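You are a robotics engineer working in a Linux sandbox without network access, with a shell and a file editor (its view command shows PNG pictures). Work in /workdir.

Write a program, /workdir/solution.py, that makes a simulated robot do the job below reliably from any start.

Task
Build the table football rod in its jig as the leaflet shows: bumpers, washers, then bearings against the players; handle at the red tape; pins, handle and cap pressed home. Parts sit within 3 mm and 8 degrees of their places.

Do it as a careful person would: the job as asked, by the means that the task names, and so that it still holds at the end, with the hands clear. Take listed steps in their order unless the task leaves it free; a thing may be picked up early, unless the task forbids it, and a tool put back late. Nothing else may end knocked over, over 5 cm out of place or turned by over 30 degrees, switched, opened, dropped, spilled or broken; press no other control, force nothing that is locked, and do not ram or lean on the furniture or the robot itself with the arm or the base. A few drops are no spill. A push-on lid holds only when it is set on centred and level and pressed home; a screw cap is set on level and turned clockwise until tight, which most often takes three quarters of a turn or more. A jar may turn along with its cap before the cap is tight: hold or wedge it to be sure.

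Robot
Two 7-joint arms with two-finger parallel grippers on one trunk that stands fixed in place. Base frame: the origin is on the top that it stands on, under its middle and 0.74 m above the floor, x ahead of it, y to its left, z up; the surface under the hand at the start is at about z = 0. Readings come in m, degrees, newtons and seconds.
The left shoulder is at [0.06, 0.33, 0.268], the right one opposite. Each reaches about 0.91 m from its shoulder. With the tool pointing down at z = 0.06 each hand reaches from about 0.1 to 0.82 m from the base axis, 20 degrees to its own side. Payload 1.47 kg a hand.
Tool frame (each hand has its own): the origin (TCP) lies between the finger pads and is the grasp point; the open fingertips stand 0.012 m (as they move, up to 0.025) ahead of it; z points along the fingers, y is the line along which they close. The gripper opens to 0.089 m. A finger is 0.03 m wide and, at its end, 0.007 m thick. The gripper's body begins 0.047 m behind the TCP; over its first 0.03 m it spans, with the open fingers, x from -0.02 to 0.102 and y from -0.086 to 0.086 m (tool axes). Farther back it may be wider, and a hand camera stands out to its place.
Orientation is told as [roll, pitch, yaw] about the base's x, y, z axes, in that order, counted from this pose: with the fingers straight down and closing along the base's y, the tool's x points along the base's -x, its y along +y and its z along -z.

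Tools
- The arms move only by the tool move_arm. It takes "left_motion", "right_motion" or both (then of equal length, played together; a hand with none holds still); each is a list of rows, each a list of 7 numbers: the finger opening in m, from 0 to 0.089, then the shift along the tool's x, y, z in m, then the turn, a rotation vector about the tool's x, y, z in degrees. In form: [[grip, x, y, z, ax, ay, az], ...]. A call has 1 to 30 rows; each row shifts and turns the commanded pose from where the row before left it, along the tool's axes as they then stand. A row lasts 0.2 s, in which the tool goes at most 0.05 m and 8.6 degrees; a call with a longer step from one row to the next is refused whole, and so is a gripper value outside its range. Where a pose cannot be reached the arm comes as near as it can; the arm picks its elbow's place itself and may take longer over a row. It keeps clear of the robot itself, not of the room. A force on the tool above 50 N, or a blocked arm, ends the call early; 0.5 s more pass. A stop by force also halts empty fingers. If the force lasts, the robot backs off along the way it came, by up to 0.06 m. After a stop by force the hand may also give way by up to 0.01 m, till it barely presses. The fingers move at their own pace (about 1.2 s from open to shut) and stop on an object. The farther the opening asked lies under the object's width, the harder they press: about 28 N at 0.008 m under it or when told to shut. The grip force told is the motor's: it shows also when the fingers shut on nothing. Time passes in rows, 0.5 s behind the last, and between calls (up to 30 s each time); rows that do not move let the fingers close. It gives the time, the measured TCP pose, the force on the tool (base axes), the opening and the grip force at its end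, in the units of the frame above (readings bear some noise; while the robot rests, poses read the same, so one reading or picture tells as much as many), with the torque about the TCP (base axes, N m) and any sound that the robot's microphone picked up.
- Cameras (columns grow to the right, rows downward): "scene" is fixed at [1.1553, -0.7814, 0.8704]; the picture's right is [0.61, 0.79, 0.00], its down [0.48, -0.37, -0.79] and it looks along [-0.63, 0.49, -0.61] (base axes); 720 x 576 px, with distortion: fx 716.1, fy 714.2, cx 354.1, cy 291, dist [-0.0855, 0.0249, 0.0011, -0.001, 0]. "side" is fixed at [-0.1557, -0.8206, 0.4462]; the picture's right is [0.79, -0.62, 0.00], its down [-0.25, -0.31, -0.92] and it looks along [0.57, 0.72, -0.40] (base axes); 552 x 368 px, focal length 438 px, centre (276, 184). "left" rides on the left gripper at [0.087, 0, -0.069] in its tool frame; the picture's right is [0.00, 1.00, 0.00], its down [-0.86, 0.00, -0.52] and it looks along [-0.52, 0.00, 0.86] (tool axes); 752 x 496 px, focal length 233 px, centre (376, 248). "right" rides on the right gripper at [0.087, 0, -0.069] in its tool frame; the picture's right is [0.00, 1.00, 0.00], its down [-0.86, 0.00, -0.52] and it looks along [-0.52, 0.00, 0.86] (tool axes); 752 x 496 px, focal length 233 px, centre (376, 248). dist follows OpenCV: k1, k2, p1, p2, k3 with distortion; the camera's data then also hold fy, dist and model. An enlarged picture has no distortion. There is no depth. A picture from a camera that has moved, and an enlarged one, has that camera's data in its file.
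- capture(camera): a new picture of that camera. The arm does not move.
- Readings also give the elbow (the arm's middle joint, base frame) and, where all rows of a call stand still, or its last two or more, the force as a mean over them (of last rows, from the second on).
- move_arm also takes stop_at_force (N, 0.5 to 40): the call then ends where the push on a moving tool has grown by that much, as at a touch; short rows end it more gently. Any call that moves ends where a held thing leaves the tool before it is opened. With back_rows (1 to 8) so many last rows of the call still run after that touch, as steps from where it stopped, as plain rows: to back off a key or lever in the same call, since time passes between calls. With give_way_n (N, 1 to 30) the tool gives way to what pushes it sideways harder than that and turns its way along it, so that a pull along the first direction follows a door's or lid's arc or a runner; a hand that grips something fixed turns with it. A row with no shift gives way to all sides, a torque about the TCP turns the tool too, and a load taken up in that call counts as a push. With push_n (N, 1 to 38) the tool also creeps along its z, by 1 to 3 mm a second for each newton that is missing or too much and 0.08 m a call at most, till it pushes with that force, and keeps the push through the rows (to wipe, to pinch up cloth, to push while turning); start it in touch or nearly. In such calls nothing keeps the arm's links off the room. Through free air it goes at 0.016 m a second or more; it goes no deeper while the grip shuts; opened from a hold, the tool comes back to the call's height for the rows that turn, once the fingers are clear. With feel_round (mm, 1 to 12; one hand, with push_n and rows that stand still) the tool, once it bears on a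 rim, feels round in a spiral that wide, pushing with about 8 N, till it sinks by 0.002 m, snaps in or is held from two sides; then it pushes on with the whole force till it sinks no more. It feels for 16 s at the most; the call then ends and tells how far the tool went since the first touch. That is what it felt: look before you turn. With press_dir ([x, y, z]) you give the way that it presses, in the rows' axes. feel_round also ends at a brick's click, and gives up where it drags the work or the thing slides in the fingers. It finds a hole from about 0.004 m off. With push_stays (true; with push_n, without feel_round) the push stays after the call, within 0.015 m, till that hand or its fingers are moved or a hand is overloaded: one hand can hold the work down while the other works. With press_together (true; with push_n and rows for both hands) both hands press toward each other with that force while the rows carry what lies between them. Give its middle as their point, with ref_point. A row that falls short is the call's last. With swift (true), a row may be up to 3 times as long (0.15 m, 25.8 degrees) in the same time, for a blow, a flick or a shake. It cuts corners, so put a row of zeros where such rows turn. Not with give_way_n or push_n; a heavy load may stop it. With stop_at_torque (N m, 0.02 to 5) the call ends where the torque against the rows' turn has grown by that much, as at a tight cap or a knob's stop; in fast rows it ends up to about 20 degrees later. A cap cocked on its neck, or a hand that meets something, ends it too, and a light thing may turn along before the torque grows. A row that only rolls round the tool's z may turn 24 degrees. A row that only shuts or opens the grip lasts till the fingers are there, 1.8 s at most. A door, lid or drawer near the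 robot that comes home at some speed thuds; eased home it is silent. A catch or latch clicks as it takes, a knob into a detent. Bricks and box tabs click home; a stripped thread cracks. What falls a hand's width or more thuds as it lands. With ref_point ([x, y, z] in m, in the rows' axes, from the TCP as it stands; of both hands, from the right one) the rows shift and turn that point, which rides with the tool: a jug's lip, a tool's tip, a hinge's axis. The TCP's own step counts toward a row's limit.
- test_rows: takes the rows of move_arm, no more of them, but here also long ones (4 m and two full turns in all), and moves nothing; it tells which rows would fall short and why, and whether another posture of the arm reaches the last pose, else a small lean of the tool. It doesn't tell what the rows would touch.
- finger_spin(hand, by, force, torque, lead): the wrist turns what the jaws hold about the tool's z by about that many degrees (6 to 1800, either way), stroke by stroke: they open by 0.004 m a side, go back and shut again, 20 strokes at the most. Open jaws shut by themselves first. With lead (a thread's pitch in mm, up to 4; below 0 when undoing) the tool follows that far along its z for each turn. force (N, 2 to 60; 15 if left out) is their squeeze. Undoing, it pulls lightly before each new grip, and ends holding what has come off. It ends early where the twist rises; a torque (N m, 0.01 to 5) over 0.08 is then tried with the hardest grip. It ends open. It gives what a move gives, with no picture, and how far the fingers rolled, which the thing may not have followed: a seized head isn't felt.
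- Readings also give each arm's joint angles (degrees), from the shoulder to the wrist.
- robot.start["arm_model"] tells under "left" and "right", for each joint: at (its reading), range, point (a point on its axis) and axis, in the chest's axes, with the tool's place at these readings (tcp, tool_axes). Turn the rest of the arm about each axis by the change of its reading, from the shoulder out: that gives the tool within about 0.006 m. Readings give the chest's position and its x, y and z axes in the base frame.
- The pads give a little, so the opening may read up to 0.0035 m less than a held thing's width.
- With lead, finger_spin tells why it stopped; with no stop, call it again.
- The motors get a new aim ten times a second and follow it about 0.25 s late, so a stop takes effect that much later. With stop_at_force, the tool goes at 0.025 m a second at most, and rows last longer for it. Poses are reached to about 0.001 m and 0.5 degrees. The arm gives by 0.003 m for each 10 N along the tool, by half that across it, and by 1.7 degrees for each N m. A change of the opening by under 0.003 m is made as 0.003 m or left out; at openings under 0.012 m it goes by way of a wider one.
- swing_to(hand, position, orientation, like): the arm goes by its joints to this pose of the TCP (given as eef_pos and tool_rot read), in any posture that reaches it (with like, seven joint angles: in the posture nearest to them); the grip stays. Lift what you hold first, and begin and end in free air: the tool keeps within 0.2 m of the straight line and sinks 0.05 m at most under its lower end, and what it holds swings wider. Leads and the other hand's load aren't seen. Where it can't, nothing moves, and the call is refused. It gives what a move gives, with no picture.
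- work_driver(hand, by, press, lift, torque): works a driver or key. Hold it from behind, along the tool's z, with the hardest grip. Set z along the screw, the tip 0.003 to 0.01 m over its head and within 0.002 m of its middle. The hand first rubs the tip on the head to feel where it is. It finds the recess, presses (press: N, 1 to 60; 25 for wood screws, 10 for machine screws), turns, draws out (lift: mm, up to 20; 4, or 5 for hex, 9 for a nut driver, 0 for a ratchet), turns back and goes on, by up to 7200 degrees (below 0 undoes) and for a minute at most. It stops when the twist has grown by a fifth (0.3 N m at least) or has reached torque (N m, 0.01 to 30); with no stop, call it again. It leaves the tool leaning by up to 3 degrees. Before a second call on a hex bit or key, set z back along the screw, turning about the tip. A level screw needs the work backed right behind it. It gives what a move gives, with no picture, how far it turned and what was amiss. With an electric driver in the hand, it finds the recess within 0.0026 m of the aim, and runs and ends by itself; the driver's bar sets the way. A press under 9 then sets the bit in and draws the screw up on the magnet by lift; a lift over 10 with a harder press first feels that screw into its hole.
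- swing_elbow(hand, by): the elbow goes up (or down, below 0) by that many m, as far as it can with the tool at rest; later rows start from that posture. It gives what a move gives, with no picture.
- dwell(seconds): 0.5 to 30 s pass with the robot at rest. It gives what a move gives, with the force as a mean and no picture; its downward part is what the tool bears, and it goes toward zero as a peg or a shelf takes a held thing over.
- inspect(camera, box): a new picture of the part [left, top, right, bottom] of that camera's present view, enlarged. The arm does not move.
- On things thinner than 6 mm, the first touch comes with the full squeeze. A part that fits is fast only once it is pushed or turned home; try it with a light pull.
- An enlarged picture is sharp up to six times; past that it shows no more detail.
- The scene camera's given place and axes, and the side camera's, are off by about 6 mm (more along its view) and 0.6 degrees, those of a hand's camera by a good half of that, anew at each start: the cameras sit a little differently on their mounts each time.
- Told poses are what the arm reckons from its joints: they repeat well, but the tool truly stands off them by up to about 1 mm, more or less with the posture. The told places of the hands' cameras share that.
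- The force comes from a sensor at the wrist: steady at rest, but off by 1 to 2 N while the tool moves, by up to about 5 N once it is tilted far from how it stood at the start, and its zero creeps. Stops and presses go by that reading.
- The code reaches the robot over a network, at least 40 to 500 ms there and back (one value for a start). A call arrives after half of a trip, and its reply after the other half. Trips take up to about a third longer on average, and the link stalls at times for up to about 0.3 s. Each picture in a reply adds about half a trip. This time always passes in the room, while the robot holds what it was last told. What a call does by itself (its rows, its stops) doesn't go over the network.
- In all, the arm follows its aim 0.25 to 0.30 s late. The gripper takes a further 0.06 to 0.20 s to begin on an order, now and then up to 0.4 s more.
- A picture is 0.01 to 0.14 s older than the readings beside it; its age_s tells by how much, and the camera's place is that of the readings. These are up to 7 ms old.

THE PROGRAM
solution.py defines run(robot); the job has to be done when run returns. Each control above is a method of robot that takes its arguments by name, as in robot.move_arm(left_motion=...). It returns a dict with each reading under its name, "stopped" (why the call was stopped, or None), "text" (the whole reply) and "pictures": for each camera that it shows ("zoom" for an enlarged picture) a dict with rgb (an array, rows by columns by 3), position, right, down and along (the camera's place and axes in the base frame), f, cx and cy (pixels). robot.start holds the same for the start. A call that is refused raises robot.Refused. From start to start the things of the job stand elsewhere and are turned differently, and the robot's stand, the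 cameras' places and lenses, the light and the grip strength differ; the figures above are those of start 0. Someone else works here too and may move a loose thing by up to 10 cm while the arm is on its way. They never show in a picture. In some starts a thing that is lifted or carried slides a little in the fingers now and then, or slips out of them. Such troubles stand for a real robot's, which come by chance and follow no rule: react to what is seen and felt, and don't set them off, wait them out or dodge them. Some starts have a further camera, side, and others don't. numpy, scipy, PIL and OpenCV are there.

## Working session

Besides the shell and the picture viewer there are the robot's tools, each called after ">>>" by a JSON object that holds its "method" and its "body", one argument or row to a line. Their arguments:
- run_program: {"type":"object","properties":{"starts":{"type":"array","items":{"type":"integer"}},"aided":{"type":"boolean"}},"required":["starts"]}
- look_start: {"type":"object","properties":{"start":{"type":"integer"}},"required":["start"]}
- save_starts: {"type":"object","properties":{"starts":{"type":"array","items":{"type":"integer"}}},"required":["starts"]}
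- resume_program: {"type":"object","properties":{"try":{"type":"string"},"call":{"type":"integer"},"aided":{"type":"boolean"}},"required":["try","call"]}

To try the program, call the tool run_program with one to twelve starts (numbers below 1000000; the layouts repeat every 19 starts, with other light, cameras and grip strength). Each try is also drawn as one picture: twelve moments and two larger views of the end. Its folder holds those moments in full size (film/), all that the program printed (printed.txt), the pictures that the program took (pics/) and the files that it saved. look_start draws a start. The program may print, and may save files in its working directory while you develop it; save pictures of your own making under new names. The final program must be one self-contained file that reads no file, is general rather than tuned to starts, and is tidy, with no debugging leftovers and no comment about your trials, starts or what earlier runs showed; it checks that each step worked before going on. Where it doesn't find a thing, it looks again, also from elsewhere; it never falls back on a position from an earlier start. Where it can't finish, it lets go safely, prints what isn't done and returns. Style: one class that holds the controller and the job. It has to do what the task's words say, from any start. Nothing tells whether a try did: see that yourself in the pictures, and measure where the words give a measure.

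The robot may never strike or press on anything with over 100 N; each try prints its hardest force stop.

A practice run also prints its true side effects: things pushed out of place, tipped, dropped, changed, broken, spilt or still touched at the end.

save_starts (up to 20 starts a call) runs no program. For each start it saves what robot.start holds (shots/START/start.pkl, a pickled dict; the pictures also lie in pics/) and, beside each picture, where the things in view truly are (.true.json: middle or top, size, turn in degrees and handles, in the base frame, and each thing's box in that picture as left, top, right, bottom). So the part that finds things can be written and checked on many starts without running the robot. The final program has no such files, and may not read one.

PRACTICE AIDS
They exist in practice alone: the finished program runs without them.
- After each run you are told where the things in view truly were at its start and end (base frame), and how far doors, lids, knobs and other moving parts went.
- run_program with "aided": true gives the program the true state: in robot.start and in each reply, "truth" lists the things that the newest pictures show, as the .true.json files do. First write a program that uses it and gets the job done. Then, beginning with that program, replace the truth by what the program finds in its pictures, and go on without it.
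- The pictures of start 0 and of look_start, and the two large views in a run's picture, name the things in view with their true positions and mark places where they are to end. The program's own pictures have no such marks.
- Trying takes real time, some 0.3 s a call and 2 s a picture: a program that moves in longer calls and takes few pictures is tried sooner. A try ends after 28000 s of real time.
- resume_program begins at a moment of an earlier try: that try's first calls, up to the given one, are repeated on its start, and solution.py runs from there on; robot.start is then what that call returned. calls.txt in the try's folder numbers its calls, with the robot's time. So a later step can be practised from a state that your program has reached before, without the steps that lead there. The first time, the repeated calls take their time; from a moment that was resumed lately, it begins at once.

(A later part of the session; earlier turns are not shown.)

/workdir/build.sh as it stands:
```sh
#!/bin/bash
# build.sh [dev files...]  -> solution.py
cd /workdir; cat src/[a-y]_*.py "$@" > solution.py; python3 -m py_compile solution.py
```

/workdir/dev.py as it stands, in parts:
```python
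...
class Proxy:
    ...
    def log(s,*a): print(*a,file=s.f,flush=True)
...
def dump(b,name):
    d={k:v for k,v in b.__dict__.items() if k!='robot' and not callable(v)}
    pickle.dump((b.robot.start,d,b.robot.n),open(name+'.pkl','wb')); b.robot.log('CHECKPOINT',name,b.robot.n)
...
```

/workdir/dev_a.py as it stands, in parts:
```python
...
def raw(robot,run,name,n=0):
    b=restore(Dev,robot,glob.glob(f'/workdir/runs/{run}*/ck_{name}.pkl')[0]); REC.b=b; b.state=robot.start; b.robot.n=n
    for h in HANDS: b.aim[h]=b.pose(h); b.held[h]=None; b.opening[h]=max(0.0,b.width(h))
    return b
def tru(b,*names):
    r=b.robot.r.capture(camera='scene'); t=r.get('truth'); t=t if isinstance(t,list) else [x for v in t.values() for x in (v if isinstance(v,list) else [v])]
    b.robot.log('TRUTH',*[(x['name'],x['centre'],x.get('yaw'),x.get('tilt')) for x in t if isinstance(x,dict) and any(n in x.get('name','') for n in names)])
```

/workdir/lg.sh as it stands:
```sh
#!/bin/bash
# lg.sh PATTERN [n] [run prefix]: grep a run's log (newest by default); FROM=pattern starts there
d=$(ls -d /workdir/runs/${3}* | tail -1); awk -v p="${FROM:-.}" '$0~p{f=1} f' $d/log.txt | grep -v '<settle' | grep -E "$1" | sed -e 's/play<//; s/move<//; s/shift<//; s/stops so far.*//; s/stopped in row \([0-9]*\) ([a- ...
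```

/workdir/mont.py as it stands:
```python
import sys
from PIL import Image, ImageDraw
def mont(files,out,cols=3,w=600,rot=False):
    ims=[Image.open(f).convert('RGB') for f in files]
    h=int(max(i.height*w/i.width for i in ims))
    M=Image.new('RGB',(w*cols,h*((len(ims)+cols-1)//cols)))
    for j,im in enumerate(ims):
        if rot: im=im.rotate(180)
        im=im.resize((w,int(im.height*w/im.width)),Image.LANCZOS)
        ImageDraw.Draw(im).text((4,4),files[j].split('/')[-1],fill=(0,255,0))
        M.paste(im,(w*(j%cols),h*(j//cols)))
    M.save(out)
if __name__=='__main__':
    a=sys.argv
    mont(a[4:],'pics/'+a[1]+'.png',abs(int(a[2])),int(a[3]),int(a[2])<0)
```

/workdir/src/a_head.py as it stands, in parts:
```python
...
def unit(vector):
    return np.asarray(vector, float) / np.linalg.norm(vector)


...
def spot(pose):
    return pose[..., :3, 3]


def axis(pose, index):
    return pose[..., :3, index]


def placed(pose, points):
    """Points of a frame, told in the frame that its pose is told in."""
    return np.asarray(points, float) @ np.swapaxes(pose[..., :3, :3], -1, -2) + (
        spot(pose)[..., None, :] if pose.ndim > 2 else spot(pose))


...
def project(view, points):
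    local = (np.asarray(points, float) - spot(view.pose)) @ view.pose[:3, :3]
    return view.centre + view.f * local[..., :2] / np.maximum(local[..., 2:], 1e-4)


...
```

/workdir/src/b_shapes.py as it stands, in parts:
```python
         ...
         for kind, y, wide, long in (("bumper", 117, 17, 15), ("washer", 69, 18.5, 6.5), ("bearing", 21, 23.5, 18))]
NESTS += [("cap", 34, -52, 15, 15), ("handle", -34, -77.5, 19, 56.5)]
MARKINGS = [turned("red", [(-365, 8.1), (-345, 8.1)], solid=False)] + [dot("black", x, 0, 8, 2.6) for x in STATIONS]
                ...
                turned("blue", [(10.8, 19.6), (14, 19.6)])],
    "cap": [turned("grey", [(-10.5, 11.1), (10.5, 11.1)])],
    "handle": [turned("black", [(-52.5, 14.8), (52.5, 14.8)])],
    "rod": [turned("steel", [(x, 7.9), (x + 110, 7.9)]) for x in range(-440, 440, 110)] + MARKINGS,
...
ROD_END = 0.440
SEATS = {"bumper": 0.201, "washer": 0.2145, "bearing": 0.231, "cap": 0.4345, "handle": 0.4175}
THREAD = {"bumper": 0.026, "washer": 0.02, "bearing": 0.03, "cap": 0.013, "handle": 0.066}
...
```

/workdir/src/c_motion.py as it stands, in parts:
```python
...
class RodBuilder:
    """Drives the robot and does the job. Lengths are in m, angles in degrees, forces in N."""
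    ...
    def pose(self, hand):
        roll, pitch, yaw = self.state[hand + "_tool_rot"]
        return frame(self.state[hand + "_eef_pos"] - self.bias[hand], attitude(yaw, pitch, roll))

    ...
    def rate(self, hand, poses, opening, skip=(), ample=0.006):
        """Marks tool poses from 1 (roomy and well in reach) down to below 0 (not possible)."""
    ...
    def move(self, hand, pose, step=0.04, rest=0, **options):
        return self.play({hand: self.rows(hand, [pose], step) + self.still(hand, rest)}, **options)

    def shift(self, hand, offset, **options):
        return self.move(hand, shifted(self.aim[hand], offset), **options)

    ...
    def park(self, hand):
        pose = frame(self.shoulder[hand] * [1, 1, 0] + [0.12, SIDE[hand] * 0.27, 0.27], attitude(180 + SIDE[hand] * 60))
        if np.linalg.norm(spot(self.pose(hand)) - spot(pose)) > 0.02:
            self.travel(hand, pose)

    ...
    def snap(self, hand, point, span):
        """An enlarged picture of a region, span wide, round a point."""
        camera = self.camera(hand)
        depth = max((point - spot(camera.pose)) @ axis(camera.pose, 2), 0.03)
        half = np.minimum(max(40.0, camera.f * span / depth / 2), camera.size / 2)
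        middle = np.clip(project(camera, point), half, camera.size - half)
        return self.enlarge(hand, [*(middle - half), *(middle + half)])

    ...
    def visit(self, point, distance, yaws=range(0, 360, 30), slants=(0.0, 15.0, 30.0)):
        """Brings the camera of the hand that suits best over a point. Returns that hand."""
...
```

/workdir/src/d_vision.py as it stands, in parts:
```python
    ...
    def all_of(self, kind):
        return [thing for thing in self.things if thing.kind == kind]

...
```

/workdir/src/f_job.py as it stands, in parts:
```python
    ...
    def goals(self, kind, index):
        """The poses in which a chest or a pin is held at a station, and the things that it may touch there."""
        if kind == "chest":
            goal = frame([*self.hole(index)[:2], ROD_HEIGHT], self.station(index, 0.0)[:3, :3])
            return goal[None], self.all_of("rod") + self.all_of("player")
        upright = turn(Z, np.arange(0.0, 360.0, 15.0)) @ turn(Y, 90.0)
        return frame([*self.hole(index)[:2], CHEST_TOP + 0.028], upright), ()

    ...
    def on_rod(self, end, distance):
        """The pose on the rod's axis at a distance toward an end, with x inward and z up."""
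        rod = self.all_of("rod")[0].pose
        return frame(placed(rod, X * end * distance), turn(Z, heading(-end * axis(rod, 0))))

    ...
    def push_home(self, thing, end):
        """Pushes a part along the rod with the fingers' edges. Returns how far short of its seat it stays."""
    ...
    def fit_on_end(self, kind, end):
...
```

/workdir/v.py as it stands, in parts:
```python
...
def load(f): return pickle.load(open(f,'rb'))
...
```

>>> {"method": "resume_program", "body": {
  "try": "028_start0",
  "call": 1038,
  "aided": true
}}

```text
start 0: the program ran to its end; ended at 1562 s after 32 calls; force stops 0; side effects: none; picture: runs/032_start0/film.png
truly, at the start (base frame, m): football player middle [0.297, 0.191, 0.013], turned -80.0 degrees; player chest middle [0.409, -0.06, 0.007], turned 160.0 degrees; football player middle [0.39, 0.269, 0.013], turned -92.0 degrees; player chest middle [0.125, 0.084, 0.007], turned 155.0 degrees; football player middle [0.366, 0.362, 0.013], turned -84.0 degrees; player chest middle [0.454, -0.184, 0.007], turned 79.0 degrees; player rod middle [0.188, -0.07, 0.022], turned 90.0 degrees; rod bumper middle [0.405, -0.27, 0.019], turned 90.0 degrees; rod bumper middle [0.473, -0.27, 0.019], turned 90.0 degrees; rod washer middle [0.405, -0.318, 0.021], turned 90.0 degrees; rod washer middle [0.473, -0.318, 0.021], turned 90.0 degrees; rod bearing middle [0.405, -0.366, 0.025], turned -126.0 degrees; rod bearing middle [0.473, -0.366, 0.025], turned -126.0 degrees; end cap middle [0.473, -0.439, 0.017], turned -90.0 degrees; push pin middle [0.572, -0.318, 0.004], turned 173.0 degrees; push pin middle [0.611, -0.364, 0.004], turned 61.0 degrees
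truly, at the end (base frame, m): football player middle [0.296, -0.071, 0.043], turned -90.0 degrees; player chest middle [0.31, -0.071, 0.053], turned -90.0 degrees; football player middle [0.295, -0.241, 0.043], turned -90.0 degrees; player chest middle [0.31, 0.099, 0.053], turned 90.0 degrees; football player middle [0.297, 0.099, 0.043], turned -90.0 degrees; player chest middle [0.309, -0.24, 0.053], turned -90.0 degrees; player rod middle [0.31, -0.071, 0.046], turned 0.0 degrees; rod bumper middle [0.309, -0.272, 0.045], turned 0.0 degrees; rod bumper middle [0.31, 0.131, 0.045], turned 180.0 degrees; rod washer middle [0.31, 0.144, 0.045], turned 180.0 degrees; rod bearing middle [0.31, 0.161, 0.045], turned 0.0 degrees; rod bearing middle [0.309, -0.302, 0.045], turned 0.0 degrees; end cap middle [0.311, 0.363, 0.045], turned 180.0 degrees; push pin middle [0.31, 0.099, 0.05], turned -60.0 degrees; push pin middle [0.309, -0.241, 0.05], turned -76.0 degrees; push pin middle [0.31, -0.071, 0.051], turned -45.0 degrees
```

```bash
cd /workdir; W=130 CUT=head ./lg.sh "_run_code|TRUTH|heard|STOP|visit" 30 032 | sed 's/_run_code<_run_module_as_main//'; grep -c heard runs/032*/log.txt;  python3 mont.py m0 2 650 runs/032*/k[012].png
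```

```text
1041 1530s shift <4.0N> L p[310.4,389.6,55.5] r[0.2,-0.1,90.1] F[-0.7,0.3,0.2] w0.0/22  STOP r6
1046 1535s _run_code  L p[312.3,388.8,55.2] r[-0.2,-0.4,90.4] F[-1.7,22.2,3.5] w0.0/22   
1047 1536s _run_code  L p[312.8,388.9,54.2] r[-0.4,-0.2,90.3] F[-2.4,24.4,6.4] w0.0/22   
1048 1538s _run_code  L p[312.7,388.8,54.7] r[-0.3,-0.4,90.4] F[-0.8,25.4,1.8] w0.0/21   
1049 1539s _run_code  L p[313.2,388.8,54.4] r[0.1,-0.2,90.2] F[-5.8,22.6,4.0] w0.0/22   
1050 1542s _run_code  L p[308.7,388.7,55.4] r[-0.5,-0.4,90.4] F[1.4,23.6,1.4] w0.0/22   
1051 1544s _run_code  L p[311.0,388.7,54.9] r[-0.1,-0.3,90.4] F[-2.7,24.8,2.5] w0.0/22   
TRUTH ('player rod',[0.31,-0.072,0.046],-3.0,90) ('end cap',[0.311,0.363,0.044],-180.0,90)
1052 1545s _run_code  L p[312.1,388.5,55.7] r[-0.7,-2.9,90.3] F[-1.8,23.6,5.5] w0.0/22   
1053 1546s _run_code  L p[312.3,389.3,54.3] r[-0.5,2.2,90.6] F[-1.8,26.1,1.3] w0.0/22   
1054 1547s _run_code  L p[312.6,388.9,54.8] r[-0.7,-0.2,90.4] F[-1.5,22.5,2.5] w0.0/22   
1055 1548s _run_code  L p[311.9,388.8,54.7] r[-0.7,-0.3,93.4] F[-2.4,25.6,3.1] w0.0/22   
1056 1549s _run_code  L p[313.4,388.9,55.0] r[-0.6,-0.5,87.5] F[-1.2,21.6,2.8] w0.0/22   
1057 1550s _run_code  L p[312.4,388.6,54.9] r[-0.4,-0.6,90.3] F[-0.6,22.6,3.0] w0.0/22   
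1058 1552s _run_code  L p[313.4,388.7,54.9] r[7.5,-0.4,90.2] F[-0.8,21.6,1.4] w0.0/22   
1059 1553s _run_code  L p[311.4,388.5,55.5] r[-8.2,-0.6,90.4] F[-1.1,23.2,1.5] w0.0/23   
1060 1554s _run_code  L p[312.0,388.7,55.3] r[-0.5,-0.4,90.3] F[-0.2,22.9,1.3] w0.0/22   
TRUTH ('player rod',[0.31,-0.072,0.046],-2.0,90) ('end cap',[0.312,0.363,0.045],-180.0,90)
1061 1556s _run_code  L p[311.7,394.5,55.8] r[-0.4,-0.3,90.2] F[-0.8,0.1,0] w0.0/23   
1063 1559s swing<travel<visit  L p[516.8,200.4,180.3] r[-1.3,-18.8,44.9] F[-0.4,-0.3,0.2] w0.0/22 q[19,-1,3,130,-24,45,-98]  
1064 1560s swing<travel<visit  L p[495.9,-190.6,167.2] r[0.3,-38.0,0] F[-0.8,-0.2,0.3] w0.0/23 q[57,32,1,92,-49,45,-90]  
1065 1561s travel<visit  L p[495.7,-190.1,167.5] r[0,-38.1,0] F[-0.9,-0.5,0.6] w0.0/23   
0
```

View /workdir/pics/m0.png

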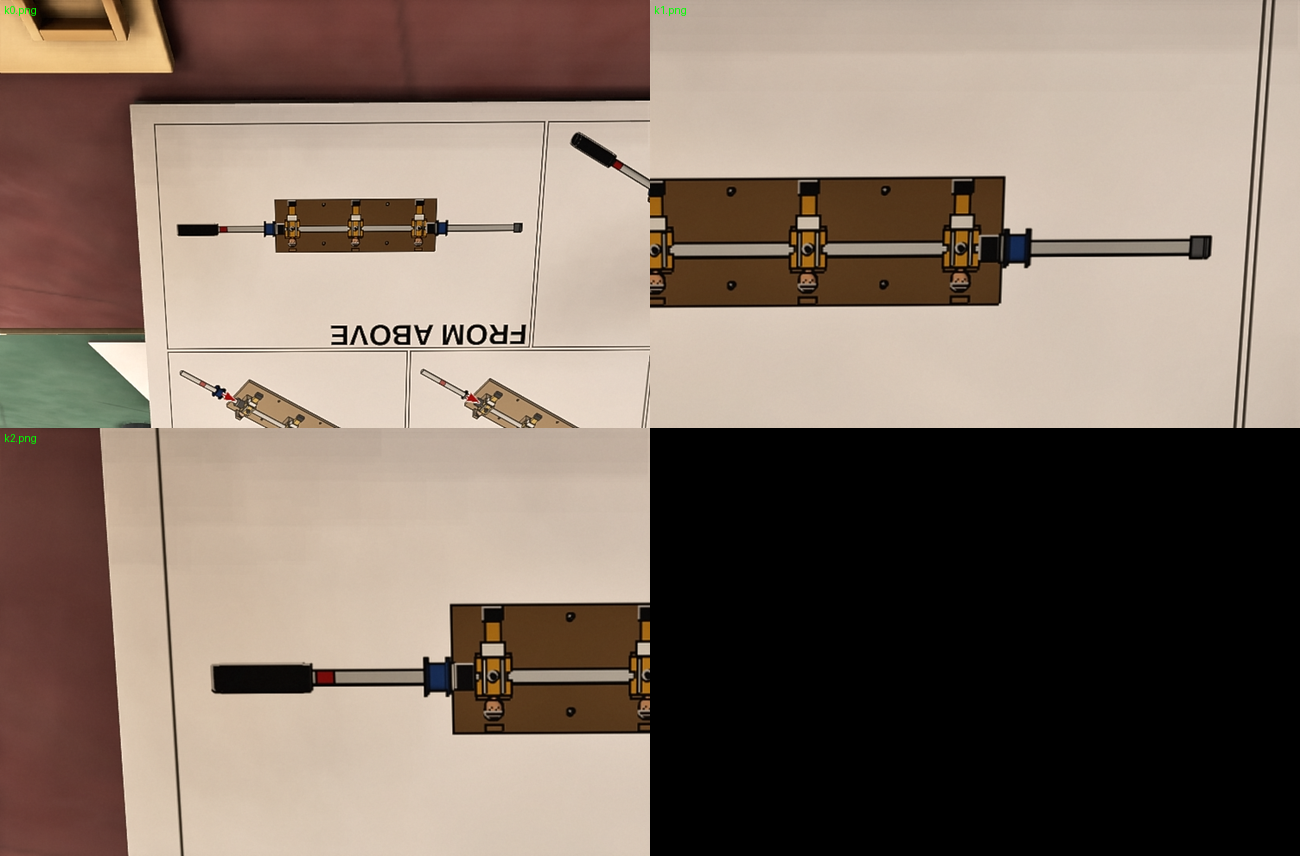

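```bash
cd /workdir; python3 - <<'E'
import cv2,numpy as np,pickle,glob
from types import SimpleNamespace
exec(open('src/a_head.py').read())
fs=sorted(glob.glob('runs/032*/v*.pkl')); vs=[pickle.load(open(f,'rb')) for f in fs]
lf=[p for n,k,p in vs[0]['things'] if k=='leaflet'][0]
e1=axis(lf,1); e2=lf[:3,:3]@unit([148,0,264]); o=spot(lf)
s=0.00005; U,V=np.meshgrid(np.arange(-.2,-.06,s),np.arange(.025,.06,s))
outs=[]
for v in vs[1:]:
    view=SimpleNamespace(f=v['f'],centre=v['centre'],pose=v['pose']); im=cv2.imdecode(v['rgb'],1)[...,::-1]
    P=o+U[...,None]*e1+V[...,None]*e2; px=project(view,P).astype(np.float32)
    outs.append(cv2.remap(im,px[...,0],px[...,1],cv2.INTER_CUBIC))
for i,o_ in enumerate(outs):
    g=o_.astype(float).mean(2); rows=np.where((g<90).sum(1)>200)[0]; print(o_.shape)
a=outs[0][:,1200:2800]; b=outs[1][:,100:1700]
cv2.imwrite('pics/m0.png',np.vstack([a[100:600],b[100:600]]))
E
```

```text
(700, 2800, 3)
(700, 2800, 3)
```

View /workdir/pics/m0.png

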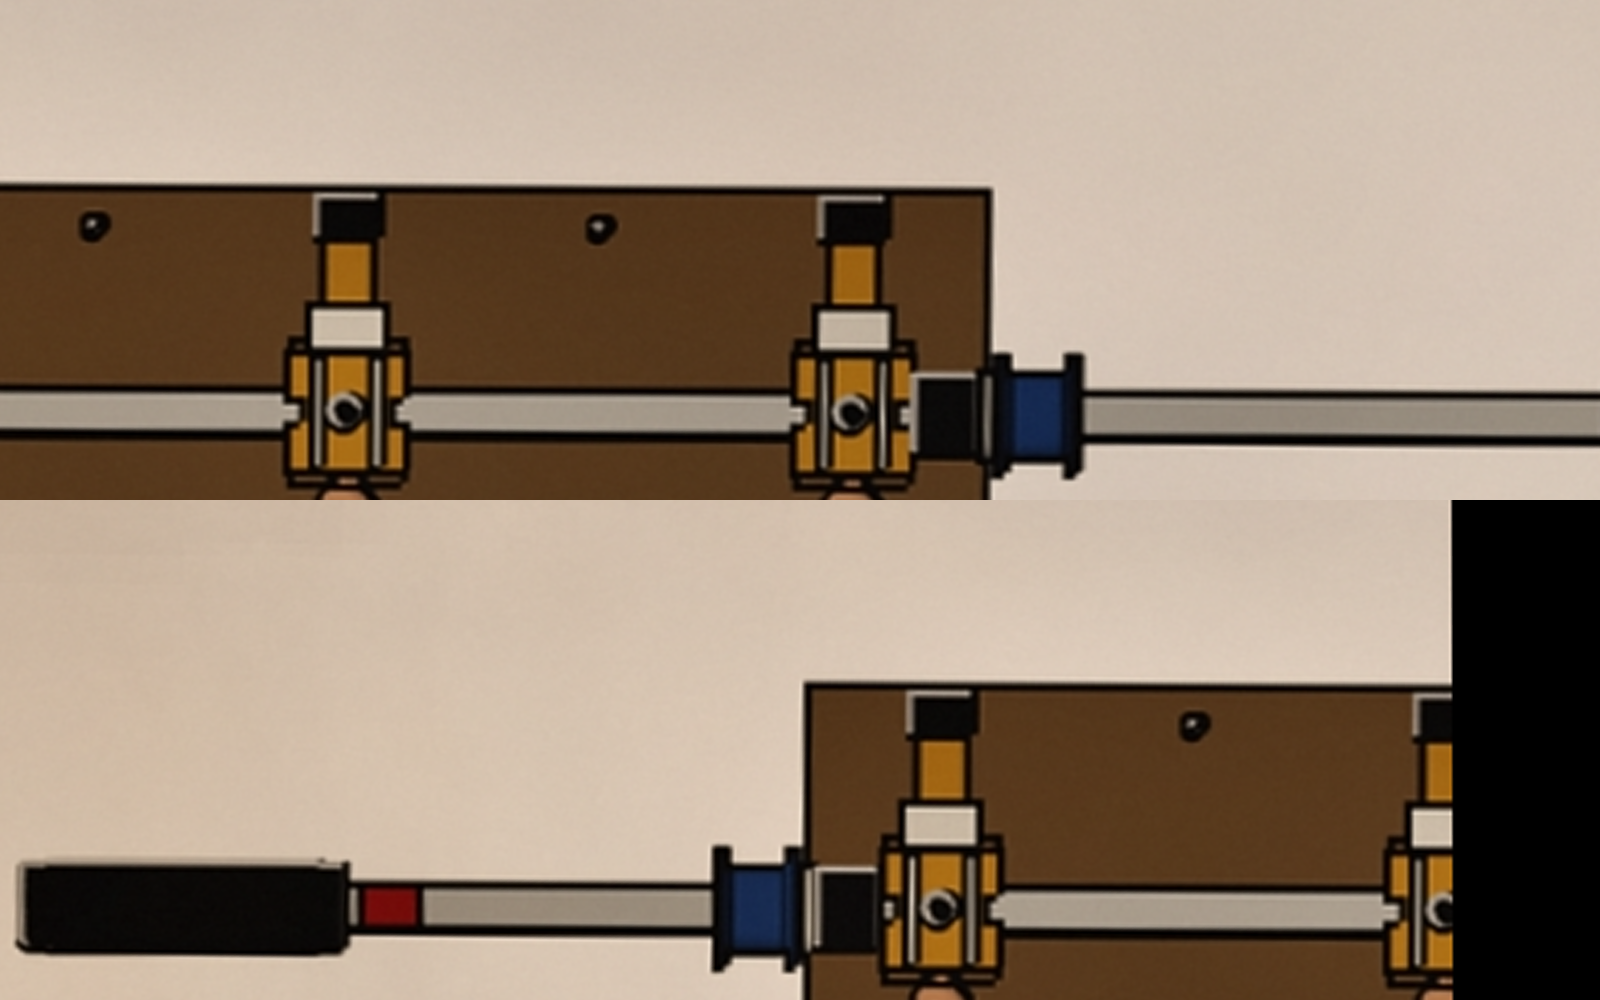

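```bash
cd /workdir; python3 - <<'E'
import cv2,numpy as np,pickle,glob
from types import SimpleNamespace
exec(open('src/a_head.py').read())
fs=sorted(glob.glob('runs/032*/v*.pkl')); vs=[pickle.load(open(f,'rb')) for f in fs]
lf=[p for n,k,p in vs[0]['things'] if k=='leaflet'][0]
e1=axis(lf,1); e2=lf[:3,:3]@unit([148,0,264]); o=spot(lf)
s=0.00005; U,V=np.meshgrid(np.arange(-.2,-.03,s),np.arange(.025,.06,s))
v=vs[1]
view=SimpleNamespace(f=v['f'],centre=v['centre'],pose=v['pose']); im=cv2.imdecode(v['rgb'],1)[...,::-1]
P=o+U[...,None]*e1+V[...,None]*e2; px=project(view,P).astype(np.float32)
a=cv2.remap(im,px[...,0],px[...,1],cv2.INTER_CUBIC)
cv2.imwrite('pics/m0.png',a[440:600,1950:3050])
E
```

```text
(no output)
```

View /workdir/pics/m0.png

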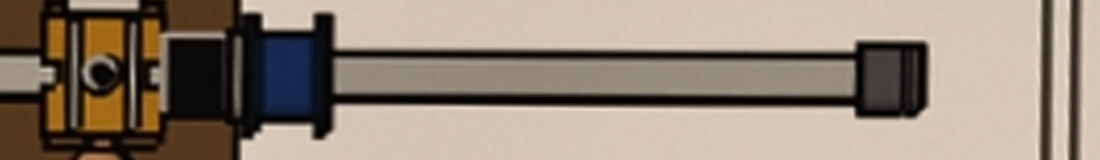

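```bash
cd /workdir; grep -l -i "heard" runs/0*/log.txt runs/0*/calls.txt 2>/dev/null; grep -h "heard" runs/02[0-7]*/log.txt | cut -c1-150; tail -3 runs/028*/calls.txt | cut -c1-200; grep -n -E "STEP|CHECKP" runs/028*/log.txt; grep -E "^113[0-9]" runs/028*/log.txt | cut -c1-120
```

```text
runs/022_start0/log.txt
runs/027_start0/log.txt
runs/028_start0/log.txt
461 700s play<move<shift<press_pin<fit_pin {'stop_at_force': 34.0} R p[311.2, -67.9, 92.3] r[0.2, 0.1, 0.1] F[-7.8, -6.7, 28.3] w0.0/22   heard: snap
1105 1610s play<move<shift<press<push_home  R p[310.0, -563.6, 64.0] r[0.6, -0.7, -90.4] F[-1.3, -16.0, 0.2] w0.0/22   heard: snap | stops so far: 2, 
1313 1837.6 s move_arm
1314 1839.7 s swing_to
1315 1840.6 s move_arm
1:CHECKPOINT ck_cap 965
116:STEP cap True
117:CHECKPOINT ck_handle 1060
204:STEP handle False
247:STEP handle False
283:STEP handle False
320:STEP handle False
356:STEP handle False
399:STEP handle False
1130 1635s play<move<shift<fe<logged  R p[310.2, -494.5, 64.4] r[-0.2, 0.0, -90.2] F[0.0, 2.6, 1.1] w28.3/17   
1131 1636s play<move<shift<fe<logged  R p[310.2, -494.7, 64.4] r[-0.1, 0.0, -90.2] F[0.0, 2.5, 1.1] w28.3/16   
1132 1637s play<move<shift<fe<logged  R p[310.4, -495.3, 64.5] r[-0.2, 0.0, -90.2] F[-0.1, 4.2, 1.5] w28.3/16   
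1133 1638s play<move<shift<fe<logged  R p[310.4, -495.6, 64.4] r[-0.2, 0.0, -90.2] F[-0.1, 5.4, 1.8] w28.3/16   
1134 1639s play<set_grip<fe<logged<insist  R p[310.5, -495.6, 64.5] r[-0.1, 0.0, -90.2] F[0.0, 0.5, 0.9] w43.7/0   
1135 1640s play<move<shift<fe<logged  R p[310.0, -497.4, 113.9] r[-0.1, -0.1, -90.1] F[0.4, 0.3, 0.6] w43.7/0   
1136 1642s play<set_grip<push_home<fit_on_end<fe  R p[310.3, -497.5, 113.9] r[-0.1, 0.0, -90.2] F[0.2, 0.2, 0.9] w0.0/21
1137 1643s swing<travel<push_home<fit_on_end<fe  R p[308.1, -569.4, 111.5] r[-0.1, 0.1, -90.2] F[0.2, 0.3, 1.0] w0.0/20 
1138 1644s play<travel<push_home<fit_on_end<fe  R p[308.2, -568.4, 111.8] r[-0.1, -0.1, -90.2] F[0.3, 0.4, 1.0] w0.0/20 
1139 1645s play<move<settle<push_home<fit_on_end  R p[308.3, -568.4, 86.4] r[-0.1, 0.0, -90.2] F[-0.1, 0.7, 0.9] w0.0/20
```

```bash
cd /workdir; grep -H -E "press_pin<fit_pin \{|press<fit_pin" runs/02[1-7]*/log.txt | grep -v "force': 5" | sed 's/runs.//; s/_start0.log.txt//; s/play<move<shift<//' | cut -c1-210 | tail -14
```

```text
021:422 628s press_pin<fit_pin {'stop_at_force': 4.0} R p[309.6, -238.5, 110.1] r[0.0, 0.1, 0.1] F[0.3, 0.7, 0.3] w0.0/23  STOP stopped in row 11 (right hand): the force on the tool changed by as much as was as
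021:423 635s press_pin<fit_pin {'stop_at_force': 34.0} R p[311.6, -237.9, 92.7] r[0.0, 0.2, 0.1] F[-1.1, -0.3, 2.9] w0.0/22  STOP stopped in row 30 (right hand): the force on the tool changed by as much as was 
022:460 694s press_pin<fit_pin {'stop_at_force': 4.0} R p[309.9, -69.5, 110.4] r[0.0, 0.1, 0.1] F[0.1, 0.7, 0.8] w0.0/23  STOP stopped in row 11 (right hand): the force on the tool changed by as much as was ask
022:461 700s press_pin<fit_pin {'stop_at_force': 34.0} R p[311.2, -67.9, 92.3] r[0.2, 0.1, 0.1] F[-7.8, -6.7, 28.3] w0.0/22   heard: snap
022:462 702s press_pin<fit_pin {'stop_at_force': 34.0} R p[311.0, -67.9, 93.2] r[0.1, 0.1, 0.1] F[1.1, 1.5, 1.3] w0.0/22  STOP stopped in row 3 (right hand): the force on the tool passed its limit at 50 N (the 
022:601 898s press_pin<fit_pin {'stop_at_force': 4.0} L p[311.6, 102.4, 111.0] r[0.1, 0.0, 44.9] F[-0.6, -0.5, -0.5] w0.0/22  STOP stopped in row 10 (left hand): the force on the tool changed by as much as was 
022:602 902s press_pin<fit_pin {'stop_at_force': 34.0} L p[315.4, 98.8, 105.7] r[-1.1, 0.2, 44.8] F[-2.1, 1.2, 4.8] w0.0/0  STOP stopped in row 21 (left hand): the force on the tool passed its limit at 50 N (th
025:545 818s press<fit_pin {'stop_at_force': 4.0} L p[311.5, 100.5, 104.6] r[-0.2, -0.1, 45.0] F[-0.7, 0.0, -0.1] w0.0/22  STOP stopped in row 17 (left hand): the force on the tool changed by as much as was ask
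025:546 824s press<fit_pin {'stop_at_force': 34.0} L p[311.6, 100.1, 93.0] r[-0.1, -0.1, 45.0] F[-1.5, 0.9, 2.1] w0.0/22  STOP stopped in row 25 (left hand): the force on the tool passed its limit at 50 N (the 
```

```bash
cd /workdir; cat > dev_r.py <<'E'
def run(robot):
    b=raw(robot,'028','handle',1119); b.opening['right']=0.0
    b.shift('right',Z*0.06); cap=b.all_of('cap')[0]; b.all_of('handle')[0].pose=b.on_rod(-1,.425)
    cap.pose=b.on_rod(1,.44)
    b.push_home(cap,1); tru(b,'cap','player rod')
    def only(stages,opening,skip):
        b.park('left'); m=np.min([b.rate('right',p,opening,skip) for p in stages],0); b.robot.log('marks',m); assert m.max()>0
        return 'right',stages[0][m.argmax()]
    b.handiest=only; cap.pose=b.on_rod(1,.44)
    b.push_home(cap,1); tru(b,'cap','player rod')
E
./build.sh dev.py dev_a.py dev_r.py
```

```text
(no output)
```

>>> {"method": "resume_program", "body": {
  "try": "028_start0",
  "call": 1119,
  "aided": true
}}

```text
start 0: the program crashed; ended at 1653 s after 22 calls; force stops 0; side effects: none; picture: runs/033_start0/film.png
truly, at the start (base frame, m): football player middle [0.297, 0.191, 0.013], turned -80.0 degrees; player chest middle [0.409, -0.06, 0.007], turned 160.0 degrees; football player middle [0.39, 0.269, 0.013], turned -92.0 degrees; player chest middle [0.125, 0.084, 0.007], turned 155.0 degrees; football player middle [0.366, 0.362, 0.013], turned -84.0 degrees; player chest middle [0.454, -0.184, 0.007], turned 79.0 degrees; player rod middle [0.188, -0.07, 0.022], turned 90.0 degrees; rod bumper middle [0.405, -0.27, 0.019], turned 90.0 degrees; rod bumper middle [0.473, -0.27, 0.019], turned 90.0 degrees; rod washer middle [0.405, -0.318, 0.021], turned 90.0 degrees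; rod washer middle [0.473, -0.318, 0.021], turned 90.0 degrees; rod bearing middle [0.405, -0.366, 0.025], turned -126.0 degrees; rod bearing middle [0.473, -0.366, 0.025], turned -126.0 degrees; end cap middle [0.473, -0.439, 0.017], turned -90.0 degrees; push pin middle [0.572, -0.318, 0.004], turned 173.0 degrees; push pin middle [0.611, -0.364, 0.004], turned 61.0 degrees
truly, at the end (base frame, m): football player middle [0.296, -0.071, 0.043], turned -90.0 degrees; player chest middle [0.31, -0.071, 0.053], turned -90.0 degrees; football player middle [0.296, -0.241, 0.043], turned -90.0 degrees; player chest middle [0.31, 0.099, 0.053], turned 90.0 degrees; football player middle [0.297, 0.099, 0.043], turned -90.0 degrees; player chest middle [0.31, -0.24, 0.053], turned -90.0 degrees; player rod middle [0.31, -0.071, 0.045], turned 0.0 degrees; rod bumper middle [0.31, -0.273, 0.045], turned 0.0 degrees; rod bumper middle [0.31, 0.131, 0.045], turned -180.0 degrees; rod washer middle [0.31, 0.144, 0.045], turned 180.0 degrees; rod bearing middle [0.31, 0.161, 0.045], turned 0.0 degrees; rod bearing middle [0.31, -0.303, 0.045], turned 0.0 degrees; end cap middle [0.311, 0.363, 0.045], turned -180.0 degrees; push pin middle [0.311, 0.099, 0.05], turned -59.0 degrees; push pin middle [0.31, -0.241, 0.051], turned -76.0 degrees; push pin middle [0.31, -0.071, 0.051], turned -44.0 degrees
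Traceback (most recent call last):
  File "solution.py", line 1709, in run
    b.push_home(cap,1); tru(b,'cap','player rod')
    ~~~~~~~~~~~^^^^^^^
  File "solution.py", line 1523, in push_home
    hand, tool = self.handiest(stages, opening, [thing] + self.all_of("rod"))
                 ~~~~~~~~~~~~~^^^^^^^^^^^^^^^^^^^^^^^^^^^^^^^^^^^^^^^^^^^^^^^
  File "solution.py", line 1706, in only
    b.park('left'); m=np.min([b.rate('right',p,opening,skip) for p in stages],0); b.robot.log('marks',m); assert m.max()>0
                                                                                                                 ^^^^^^^^^
AssertionError
```

```bash
cd /workdir; W=140 CUT=head ./lg.sh "press|TRUTH|heard|STOP|marks" 30 033 | sed 's/_run_code<_run_module_as_main//'
```

```text
1131 1643s push_home <5.0N> L p[310.3,389.5,61.3] r[0.1,0.1,-90.0] F[-1.2,1.4,0.4] w0.0/22  STOP r12
1132 1644s press<push_home  L p[310.9,388.9,62.0] r[0.2,0.4,-89.7] F[-1.4,13.4,0.3] w0.0/21   
1133 1645s press<push_home  L p[311.4,388.4,62.5] r[0.4,0.7,-89.6] F[-1.5,25.2,0.3] w0.0/23   
1134 1646s press<push_home  L p[311.5,388.3,63.0] r[0.5,0.9,-89.5] F[-1.0,28.7,0.3] w0.0/22   
1135 1647s press<push_home  L p[311.7,388.2,63.0] r[0.5,0.9,-89.5] F[-1.3,29.2,0.4] w0.0/22   
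1136 1648s press<push_home  L p[312.0,388.1,63.0] r[0.5,1.0,-89.4] F[-2.1,34.4,0.2] w0.0/22   
TRUTH ('player rod',[0.31,-0.071,0.045],0,90) ('end cap',[0.311,0.363,0.045],-180.0,90)
marks [-6.7143 -6.7143]
```

```bash
cd /workdir; cat > dev_r.py <<'E'
def run(robot):
    b=raw(robot,'028','handle',1113); b.opening['right']=0.0
    cap=b.all_of('cap')[0]; b.all_of('handle')[0].pose=b.on_rod(-1,.425)
    cap.pose=b.on_rod(1,.44); b.park=lambda h:None
    tru(b,'cap','player rod')
    p=RodBuilder.press
    def press(h,d,way,force=32.0):
        for f in (8,8,8,8): p(b,h,d,way,f); tru(b,'cap','player rod')
    b.press=press
    b.push_home(cap,1); tru(b,'cap','player rod')
E
./build.sh dev.py dev_a.py dev_r.py
```

```text
(no output)
```

>>> {"method": "resume_program", "body": {
  "try": "028_start0",
  "call": 1113,
  "aided": true
}}

```text
start 0: the program ran to its end; ended at 1648 s after 33 calls; force stops 0; side effects: fooshandle is still touched; picture: runs/034_start0/film.png
truly, at the start (base frame, m): football player middle [0.297, 0.191, 0.013], turned -80.0 degrees; player chest middle [0.409, -0.06, 0.007], turned 160.0 degrees; football player middle [0.39, 0.269, 0.013], turned -92.0 degrees; player chest middle [0.125, 0.084, 0.007], turned 155.0 degrees; football player middle [0.366, 0.362, 0.013], turned -84.0 degrees; player chest middle [0.454, -0.184, 0.007], turned 79.0 degrees; player rod middle [0.188, -0.07, 0.022], turned 90.0 degrees; rod bumper middle [0.405, -0.27, 0.019], turned 90.0 degrees; rod bumper middle [0.473, -0.27, 0.019], turned 90.0 degrees; rod washer middle [0.405, -0.318, 0.021], turned 90.0 degrees; rod washer middle [0.473, -0.318, 0.021], turned 90.0 degrees; rod bearing middle [0.405, -0.366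, 0.025], turned -126.0 degrees; rod bearing middle [0.473, -0.366, 0.025], turned -126.0 degrees; end cap middle [0.473, -0.439, 0.017], turned -90.0 degrees; push pin middle [0.572, -0.318, 0.004], turned 173.0 degrees; push pin middle [0.611, -0.364, 0.004], turned 61.0 degrees
truly, at the end (base frame, m): football player middle [0.296, -0.069, 0.043], turned -90.0 degrees; player chest middle [0.31, -0.07, 0.053], turned -90.0 degrees; football player middle [0.297, -0.239, 0.043], turned -90.0 degrees; player chest middle [0.31, 0.1, 0.053], turned 90.0 degrees; football player middle [0.296, 0.101, 0.043], turned -90.0 degrees; player chest middle [0.31, -0.239, 0.053], turned -90.0 degrees; player rod middle [0.31, -0.069, 0.046], turned 0.0 degrees; rod bumper middle [0.31, -0.271, 0.045], turned 0.0 degrees; rod bumper middle [0.31, 0.133, 0.045], turned -180.0 degrees; rod washer middle [0.31, -0.284, 0.045], turned 0.0 degrees; rod washer middle [0.31, 0.147, 0.045], turned -180.0 degrees; rod bearing middle [0.31, 0.163, 0.045], turned 0.0 degrees; rod bearing middle [0.31, -0.301, 0.045], turned 0.0 degrees; end cap middle [0.31, 0.366, 0.045], turned -180.0 degrees; push pin middle [0.31, 0.101, 0.05], turned -59.0 degrees; push pin middle [0.311, -0.239, 0.051], turned -76.0 degrees
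```

```bash
cd /workdir; W=140 CUT=head ./lg.sh "press|TRUTH|heard|STOP|marks" 30 034 | sed 's/_run_code<_run_module_as_main//'
```

```text
TRUTH ('player rod',[0.31,-0.068,0.046],-2.0,90) ('end cap',[0.31,0.369,0.044],-162.0,83)
1122 1631s push_home <5.0N> L p[310.5,392.5,61.6] r[0,-0.2,-90.0] F[-0.2,0,-0.1] w0.0/22  STOP r8
1123 1632s press<press  L p[310.2,392.2,61.7] r[0,-0.1,-90.0] F[0.4,2.1,0.2] w0.0/22   
1124 1632s press<press  L p[310.5,391.8,61.6] r[0,-0.1,-90.0] F[-0.4,5.2,0.4] w0.0/22   
1125 1633s press<press  L p[310.1,391.1,61.8] r[0,0.0,-89.9] F[-0.5,6.5,0.4] w0.0/22   
1126 1634s press<press  L p[310.1,391.0,61.8] r[0,0.0,-89.9] F[-0.6,6.3,0.4] w0.0/22   
1127 1635s press<press  L p[310.3,390.3,61.5] r[0,0.1,-89.9] F[-1.5,8.9,0] w0.0/21   
TRUTH ('player rod',[0.31,-0.07,0.046],-1.0,90) ('end cap',[0.309,0.364,0.044],-180.0,90)
1128 1636s press<press  L p[310.4,389.9,61.4] r[0,0.1,-89.9] F[-1.7,10.2,0.2] w0.0/22   
1129 1637s press<press  L p[310.2,389.3,61.6] r[0.1,0.2,-89.8] F[-0.9,12.6,-0.2] w0.0/22   
1130 1638s press<press  L p[310.2,389.2,61.7] r[0.1,0.2,-89.7] F[-0.8,14.0,-0.1] w0.0/22   
1131 1639s press<press  L p[310.3,389.0,61.8] r[0.1,0.4,-89.7] F[-1.5,19.5,0] w0.0/22   
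TRUTH ('player rod',[0.31,-0.071,0.046],-1.0,90) ('end cap',[0.31,0.363,0.045],180.0,90)
1132 1640s press<press  L p[310.5,388.9,61.8] r[0.2,0.4,-89.6] F[-1.7,22.4,0.1] w0.0/22   
1133 1641s press<press  L p[310.6,388.8,61.8] r[0.2,0.4,-89.6] F[-1.5,22.5,0] w0.0/22   
1134 1642s press<press  L p[311.0,388.5,61.8] r[0.2,0.6,-89.6] F[-2.2,28.0,-0.1] w0.0/22   
TRUTH ('player rod',[0.31,-0.072,0.046],-1.0,90) ('end cap',[0.31,0.363,0.045],180.0,90)
1135 1643s press<press  L p[311.2,388.4,62.0] r[0.3,0.7,-89.5] F[-1.7,31.7,0.2] w0.0/22   
1136 1644s press<press  L p[311.4,388.3,62.2] r[0.3,0.7,-89.5] F[-1.7,31.9,0.1] w0.0/22   
1137 1644s press<press  L p[311.3,388.2,62.5] r[0.3,0.8,-89.5] F[-1.3,34.5,0.4] w0.0/22   
1138 1645s press<press  L p[311.6,388.0,62.8] r[0.3,0.9,-89.4] F[-2.1,37.3,0.4] w0.0/22   
TRUTH ('player rod',[0.311,-0.072,0.046],-1.0,90) ('end cap',[0.311,0.362,0.046],179.0,90)
TRUTH ('player rod',[0.31,-0.069,0.046],0,90) ('end cap',[0.31,0.366,0.045],-180.0,90)
```

```bash
cd /workdir; sed -i 's/"cap": 0.4345, "handle": 0.4175}/"cap": 0.435, "handle": 0.425}/; s/\[(-10.5, 11.1), (10.5, 11.1)\]/[(-10.8, 11.1), (10.8, 11.1)]/; s/\[(-52.5, 14.8), (52.5, 14.8)\]/[(-54.5, 14.8), (54.5, 14.8)]/; s/("handle", -34, -77.5, 19, 56.5)/("handle", -34, -80, 19, 59)/' src/b_shapes.py
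cat > dev_r.py <<'E'
def run(robot):
    b=raw(robot,'027','cap',965)
    b.fit_on_end('cap',-1); tru(b,'cap','player rod'); dump(b,'a')
    b.fit_on_end('handle',1); tru(b,'cap','player rod')
E
./build.sh dev.py dev_a.py dev_r.py
```

```text
(no output)
```

>>> {"method": "resume_program", "body": {
  "try": "027_start0",
  "call": 965,
  "aided": true
}}

```text
start 0: the program ran to its end; ended at 1630 s after 149 calls; force stops 0; side effects: none; picture: runs/035_start0/film.png
truly, at the start (base frame, m): football player middle [0.297, 0.191, 0.013], turned -80.0 degrees; player chest middle [0.409, -0.06, 0.007], turned 160.0 degrees; football player middle [0.39, 0.269, 0.013], turned -92.0 degrees; player chest middle [0.125, 0.084, 0.007], turned 155.0 degrees; football player middle [0.366, 0.362, 0.013], turned -84.0 degrees; player chest middle [0.454, -0.184, 0.007], turned 79.0 degrees; player rod middle [0.188, -0.07, 0.022], turned 90.0 degrees; rod bumper middle [0.405, -0.27, 0.019], turned 90.0 degrees; rod bumper middle [0.473, -0.27, 0.019], turned 90.0 degrees; rod washer middle [0.405, -0.318, 0.021], turned 90.0 degrees; rod washer middle [0.473, -0.318, 0.021], turned 90.0 degrees; rod bearing middle [0.405, -0.366, 0.025], turned -126.0 degrees; rod bearing middle [0.473, -0.366, 0.025], turned -126.0 degrees; end cap middle [0.473, -0.439, 0.017], turned -90.0 degrees; push pin middle [0.572, -0.318, 0.004], turned 173.0 degrees; push pin middle [0.611, -0.364, 0.004], turned 61.0 degrees
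truly, at the end (base frame, m): football player middle [0.296, -0.071, 0.043], turned -90.0 degrees; player chest middle [0.31, -0.071, 0.053], turned -90.0 degrees; football player middle [0.296, -0.241, 0.043], turned -90.0 degrees; player chest middle [0.31, 0.099, 0.053], turned 90.0 degrees; football player middle [0.296, 0.099, 0.043], turned -90.0 degrees; player chest middle [0.31, -0.24, 0.053], turned -90.0 degrees; player rod middle [0.31, -0.071, 0.045], turned 0.0 degrees; rod bumper middle [0.31, -0.273, 0.045], turned 0.0 degrees; rod bumper middle [0.31, 0.131, 0.045], turned 180.0 degrees; rod washer middle [0.31, 0.144, 0.045], turned 180.0 degrees; rod bearing middle [0.31, 0.161, 0.045], turned 0.0 degrees; rod bearing middle [0.31, -0.304, 0.045], turned 0.0 degrees; end cap middle [0.31, -0.506, 0.045], turned 0.0 degrees; push pin middle [0.31, 0.099, 0.05], turned -59.0 degrees; push pin middle [0.31, -0.241, 0.051], turned -76.0 degrees; push pin middle [0.31, -0.071, 0.051], turned -44.0 degrees
```

```bash
cd /workdir; W=140 CUT=head ./lg.sh "press|TRUTH|heard|STOP|marks|PLAN|thread<fit_on_end.*N" 40 035 | sed 's/_run_code<_run_module_as_main//'
```

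```text
  PLAN cap 1 right direct 0.41 w22 dem0.00
1004 1481s push_home<fit_on_end <5.0N> R p[310.4,-529.9,61.5] r[-0.1,-0.1,90.1] F[0.2,-1.2,0.6] w0.0/22  STOP r16
1005 1482s press<push_home  R p[310.5,-529.8,62.1] r[-0.2,0.2,89.9] F[-0.9,-9.0,0.8] w0.0/22   
1006 1483s press<push_home  R p[311.0,-529.0,63.4] r[-0.5,0.6,89.6] F[-1.4,-16.8,-0.2] w0.0/22   
1007 1484s press<push_home  R p[311.3,-528.7,63.9] r[-0.7,0.8,89.5] F[-1.7,-21.0,-0.3] w0.0/22   
1008 1485s press<push_home  R p[311.6,-528.6,64.6] r[-0.7,1.0,89.4] F[-3.1,-26.2,-0.7] w0.0/22   
1009 1486s press<push_home  R p[312.2,-528.6,65.4] r[-0.8,1.2,89.4] F[-2.9,-27.4,0.3] w0.0/22   
1010 1487s press<push_home  R p[312.4,-528.6,65.5] r[-0.9,1.2,89.3] F[-1.4,-28.7,-0.9] w0.0/22   
1011 1488s press<push_home  R p[312.5,-528.5,66.0] r[-0.9,1.3,89.3] F[-2.4,-30.8,-0.9] w0.0/22   
1012 1488s press<push_home  R p[312.7,-528.4,66.2] r[-1.0,1.4,89.3] F[-2.2,-31.7,-0.2] w0.0/22   
1013 1489s press<push_home  R p[312.7,-528.4,66.2] r[-1.0,1.4,89.3] F[-2.2,-31.6,-0.2] w0.0/22   
1014 1490s press<push_home  R p[312.8,-528.3,66.6] r[-1.1,1.5,89.2] F[-2.5,-35.0,-0.7] w0.0/22   
TRUTH ('player rod',[0.31,-0.069,0.046],0,90) ('end cap',[0.311,-0.504,0.045],1.0,90)
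  PLAN handle 1 right via [440. 240.  15.] 0.72 w30 dem0.00
1039 1531s feel_down<feel_down <2.0N> R p[440.6,244.7,33.5] r[-0.1,-1.8,-90.1] F[-0.4,-0.1,0.9] w28.1/16  STOP r11
  PLAN handle 1 left direct 1.18 w30 dem0.00
1079 1584s thread<fit_on_end <6.0N> L p[314.1,420.6,63.5] r[-19.9,-0.5,-89.5] F[-0.5,0.2,-2.3] w28.1/17  STOP r12
1082 1589s thread<fit_on_end <6.0N> L p[314.1,421.9,65.2] r[-19.9,-0.5,-89.5] F[-0.2,0.6,-2.2] w28.1/16  STOP r11
1102 1620s push_home<fit_on_end <5.0N> L p[307.7,423.6,61.4] r[0,0.0,-89.7] F[-0.6,0.4,0.2] w0.0/22  STOP r15
1103 1621s press<push_home  L p[308.0,422.9,61.7] r[0.2,0.3,-89.5] F[-0.9,11.9,0.5] w0.0/21   
1104 1622s press<push_home  L p[308.7,422.8,62.6] r[0.4,0.6,-89.3] F[-1.1,21.7,0.2] w0.0/22   
1105 1623s press<push_home  L p[309.2,422.7,63.0] r[0.5,0.7,-89.2] F[-1.1,25.1,0.4] w0.0/22   
1106 1624s press<push_home  L p[309.8,422.5,63.3] r[0.5,0.8,-89.2] F[-1.9,29.9,-0.2] w0.0/22   
1107 1624s press<push_home  L p[310.3,422.5,63.8] r[0.7,0.9,-89.1] F[-0.8,30.4,-0.4] w0.0/22   
1108 1625s press<push_home  L p[310.6,422.0,63.7] r[0.7,0.9,-89.1] F[-1.8,32.4,0.2] w0.0/22   
TRUTH ('player rod',[0.31,-0.071,0.045],0,90) ('end cap',[0.31,-0.506,0.045],0,90)
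```

```bash
cd /workdir; cat > dev_r.py <<'E'
def run(robot):
    b=raw(robot,'027','cap',965)
    f=b.fetch; b.fetch=lambda kind,goals,skip=(): f(kind,goals[:1],skip)
    r=b.release
    def rel(h,o,*a):
        if b.held[h] and spot(b.pose(h))[2]>0.055 and spot(b.pose(h))[1]>0.3:
            dump(b,'ck_b'); b.shift(h,-Y*0.006,step=0.001,stop_at_force=4.0); tru(b,'cap','player rod'); b.press(h,-Y,0.005,15.0); tru(b,'cap','player rod'); b.move(h,b.pose(h))
        r(h,o,*a)
    b.release=rel
    b.fit_on_end('cap',1); tru(b,'cap','player rod')
    lf=b.all_of('leaflet')[0].pose; p=placed(lf,[.025,.14,.045])
    g=b.visit(p,0.2,(0.0,),(50.0,40.0,60.0))
    if g: cv2.imwrite(f'k0.png',b.snap(g,p,.13).rgb[::-1,::-1,::-1])
E
./build.sh dev.py dev_a.py dev_r.py
```

```text
(no output)
```

>>> {"method": "resume_program", "body": {
  "try": "027_start0",
  "call": 965,
  "aided": true
}}

```text
start 0: the program ran to its end; ended at 1577 s after 128 calls; force stops 0; side effects: none; picture: runs/036_start0/film.png
truly, at the start (base frame, m): football player middle [0.297, 0.191, 0.013], turned -80.0 degrees; player chest middle [0.409, -0.06, 0.007], turned 160.0 degrees; football player middle [0.39, 0.269, 0.013], turned -92.0 degrees; player chest middle [0.125, 0.084, 0.007], turned 155.0 degrees; football player middle [0.366, 0.362, 0.013], turned -84.0 degrees; player chest middle [0.454, -0.184, 0.007], turned 79.0 degrees; player rod middle [0.188, -0.07, 0.022], turned 90.0 degrees; rod bumper middle [0.405, -0.27, 0.019], turned 90.0 degrees; rod bumper middle [0.473, -0.27, 0.019], turned 90.0 degrees; rod washer middle [0.405, -0.318, 0.021], turned 90.0 degrees; rod washer middle [0.473, -0.318, 0.021], turned 90.0 degrees; rod bearing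 middle [0.405, -0.366, 0.025], turned -126.0 degrees; rod bearing middle [0.473, -0.366, 0.025], turned -126.0 degrees; end cap middle [0.473, -0.439, 0.017], turned -90.0 degrees; push pin middle [0.572, -0.318, 0.004], turned 173.0 degrees; push pin middle [0.611, -0.364, 0.004], turned 61.0 degrees
truly, at the end (base frame, m): football player middle [0.296, -0.071, 0.043], turned -90.0 degrees; player chest middle [0.31, -0.071, 0.053], turned -90.0 degrees; football player middle [0.295, -0.241, 0.043], turned -90.0 degrees; player chest middle [0.31, 0.099, 0.053], turned 90.0 degrees; football player middle [0.296, 0.099, 0.043], turned -90.0 degrees; player chest middle [0.309, -0.24, 0.053], turned -91.0 degrees; player rod middle [0.31, -0.071, 0.046], turned 0.0 degrees; rod bumper middle [0.309, -0.272, 0.045], turned 0.0 degrees; rod bumper middle [0.31, 0.131, 0.045], turned 180.0 degrees; rod washer middle [0.31, 0.144, 0.045], turned 180.0 degrees; rod bearing middle [0.31, 0.161, 0.045], turned 0.0 degrees; rod bearing middle [0.309, -0.302, 0.045], turned 0.0 degrees; end cap middle [0.311, 0.363, 0.045], turned -1.0 degrees; push pin middle [0.31, 0.099, 0.05], turned -60.0 degrees; push pin middle [0.309, -0.241, 0.05], turned -76.0 degrees; push pin middle [0.31, -0.071, 0.051], turned -44.0 degrees
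```

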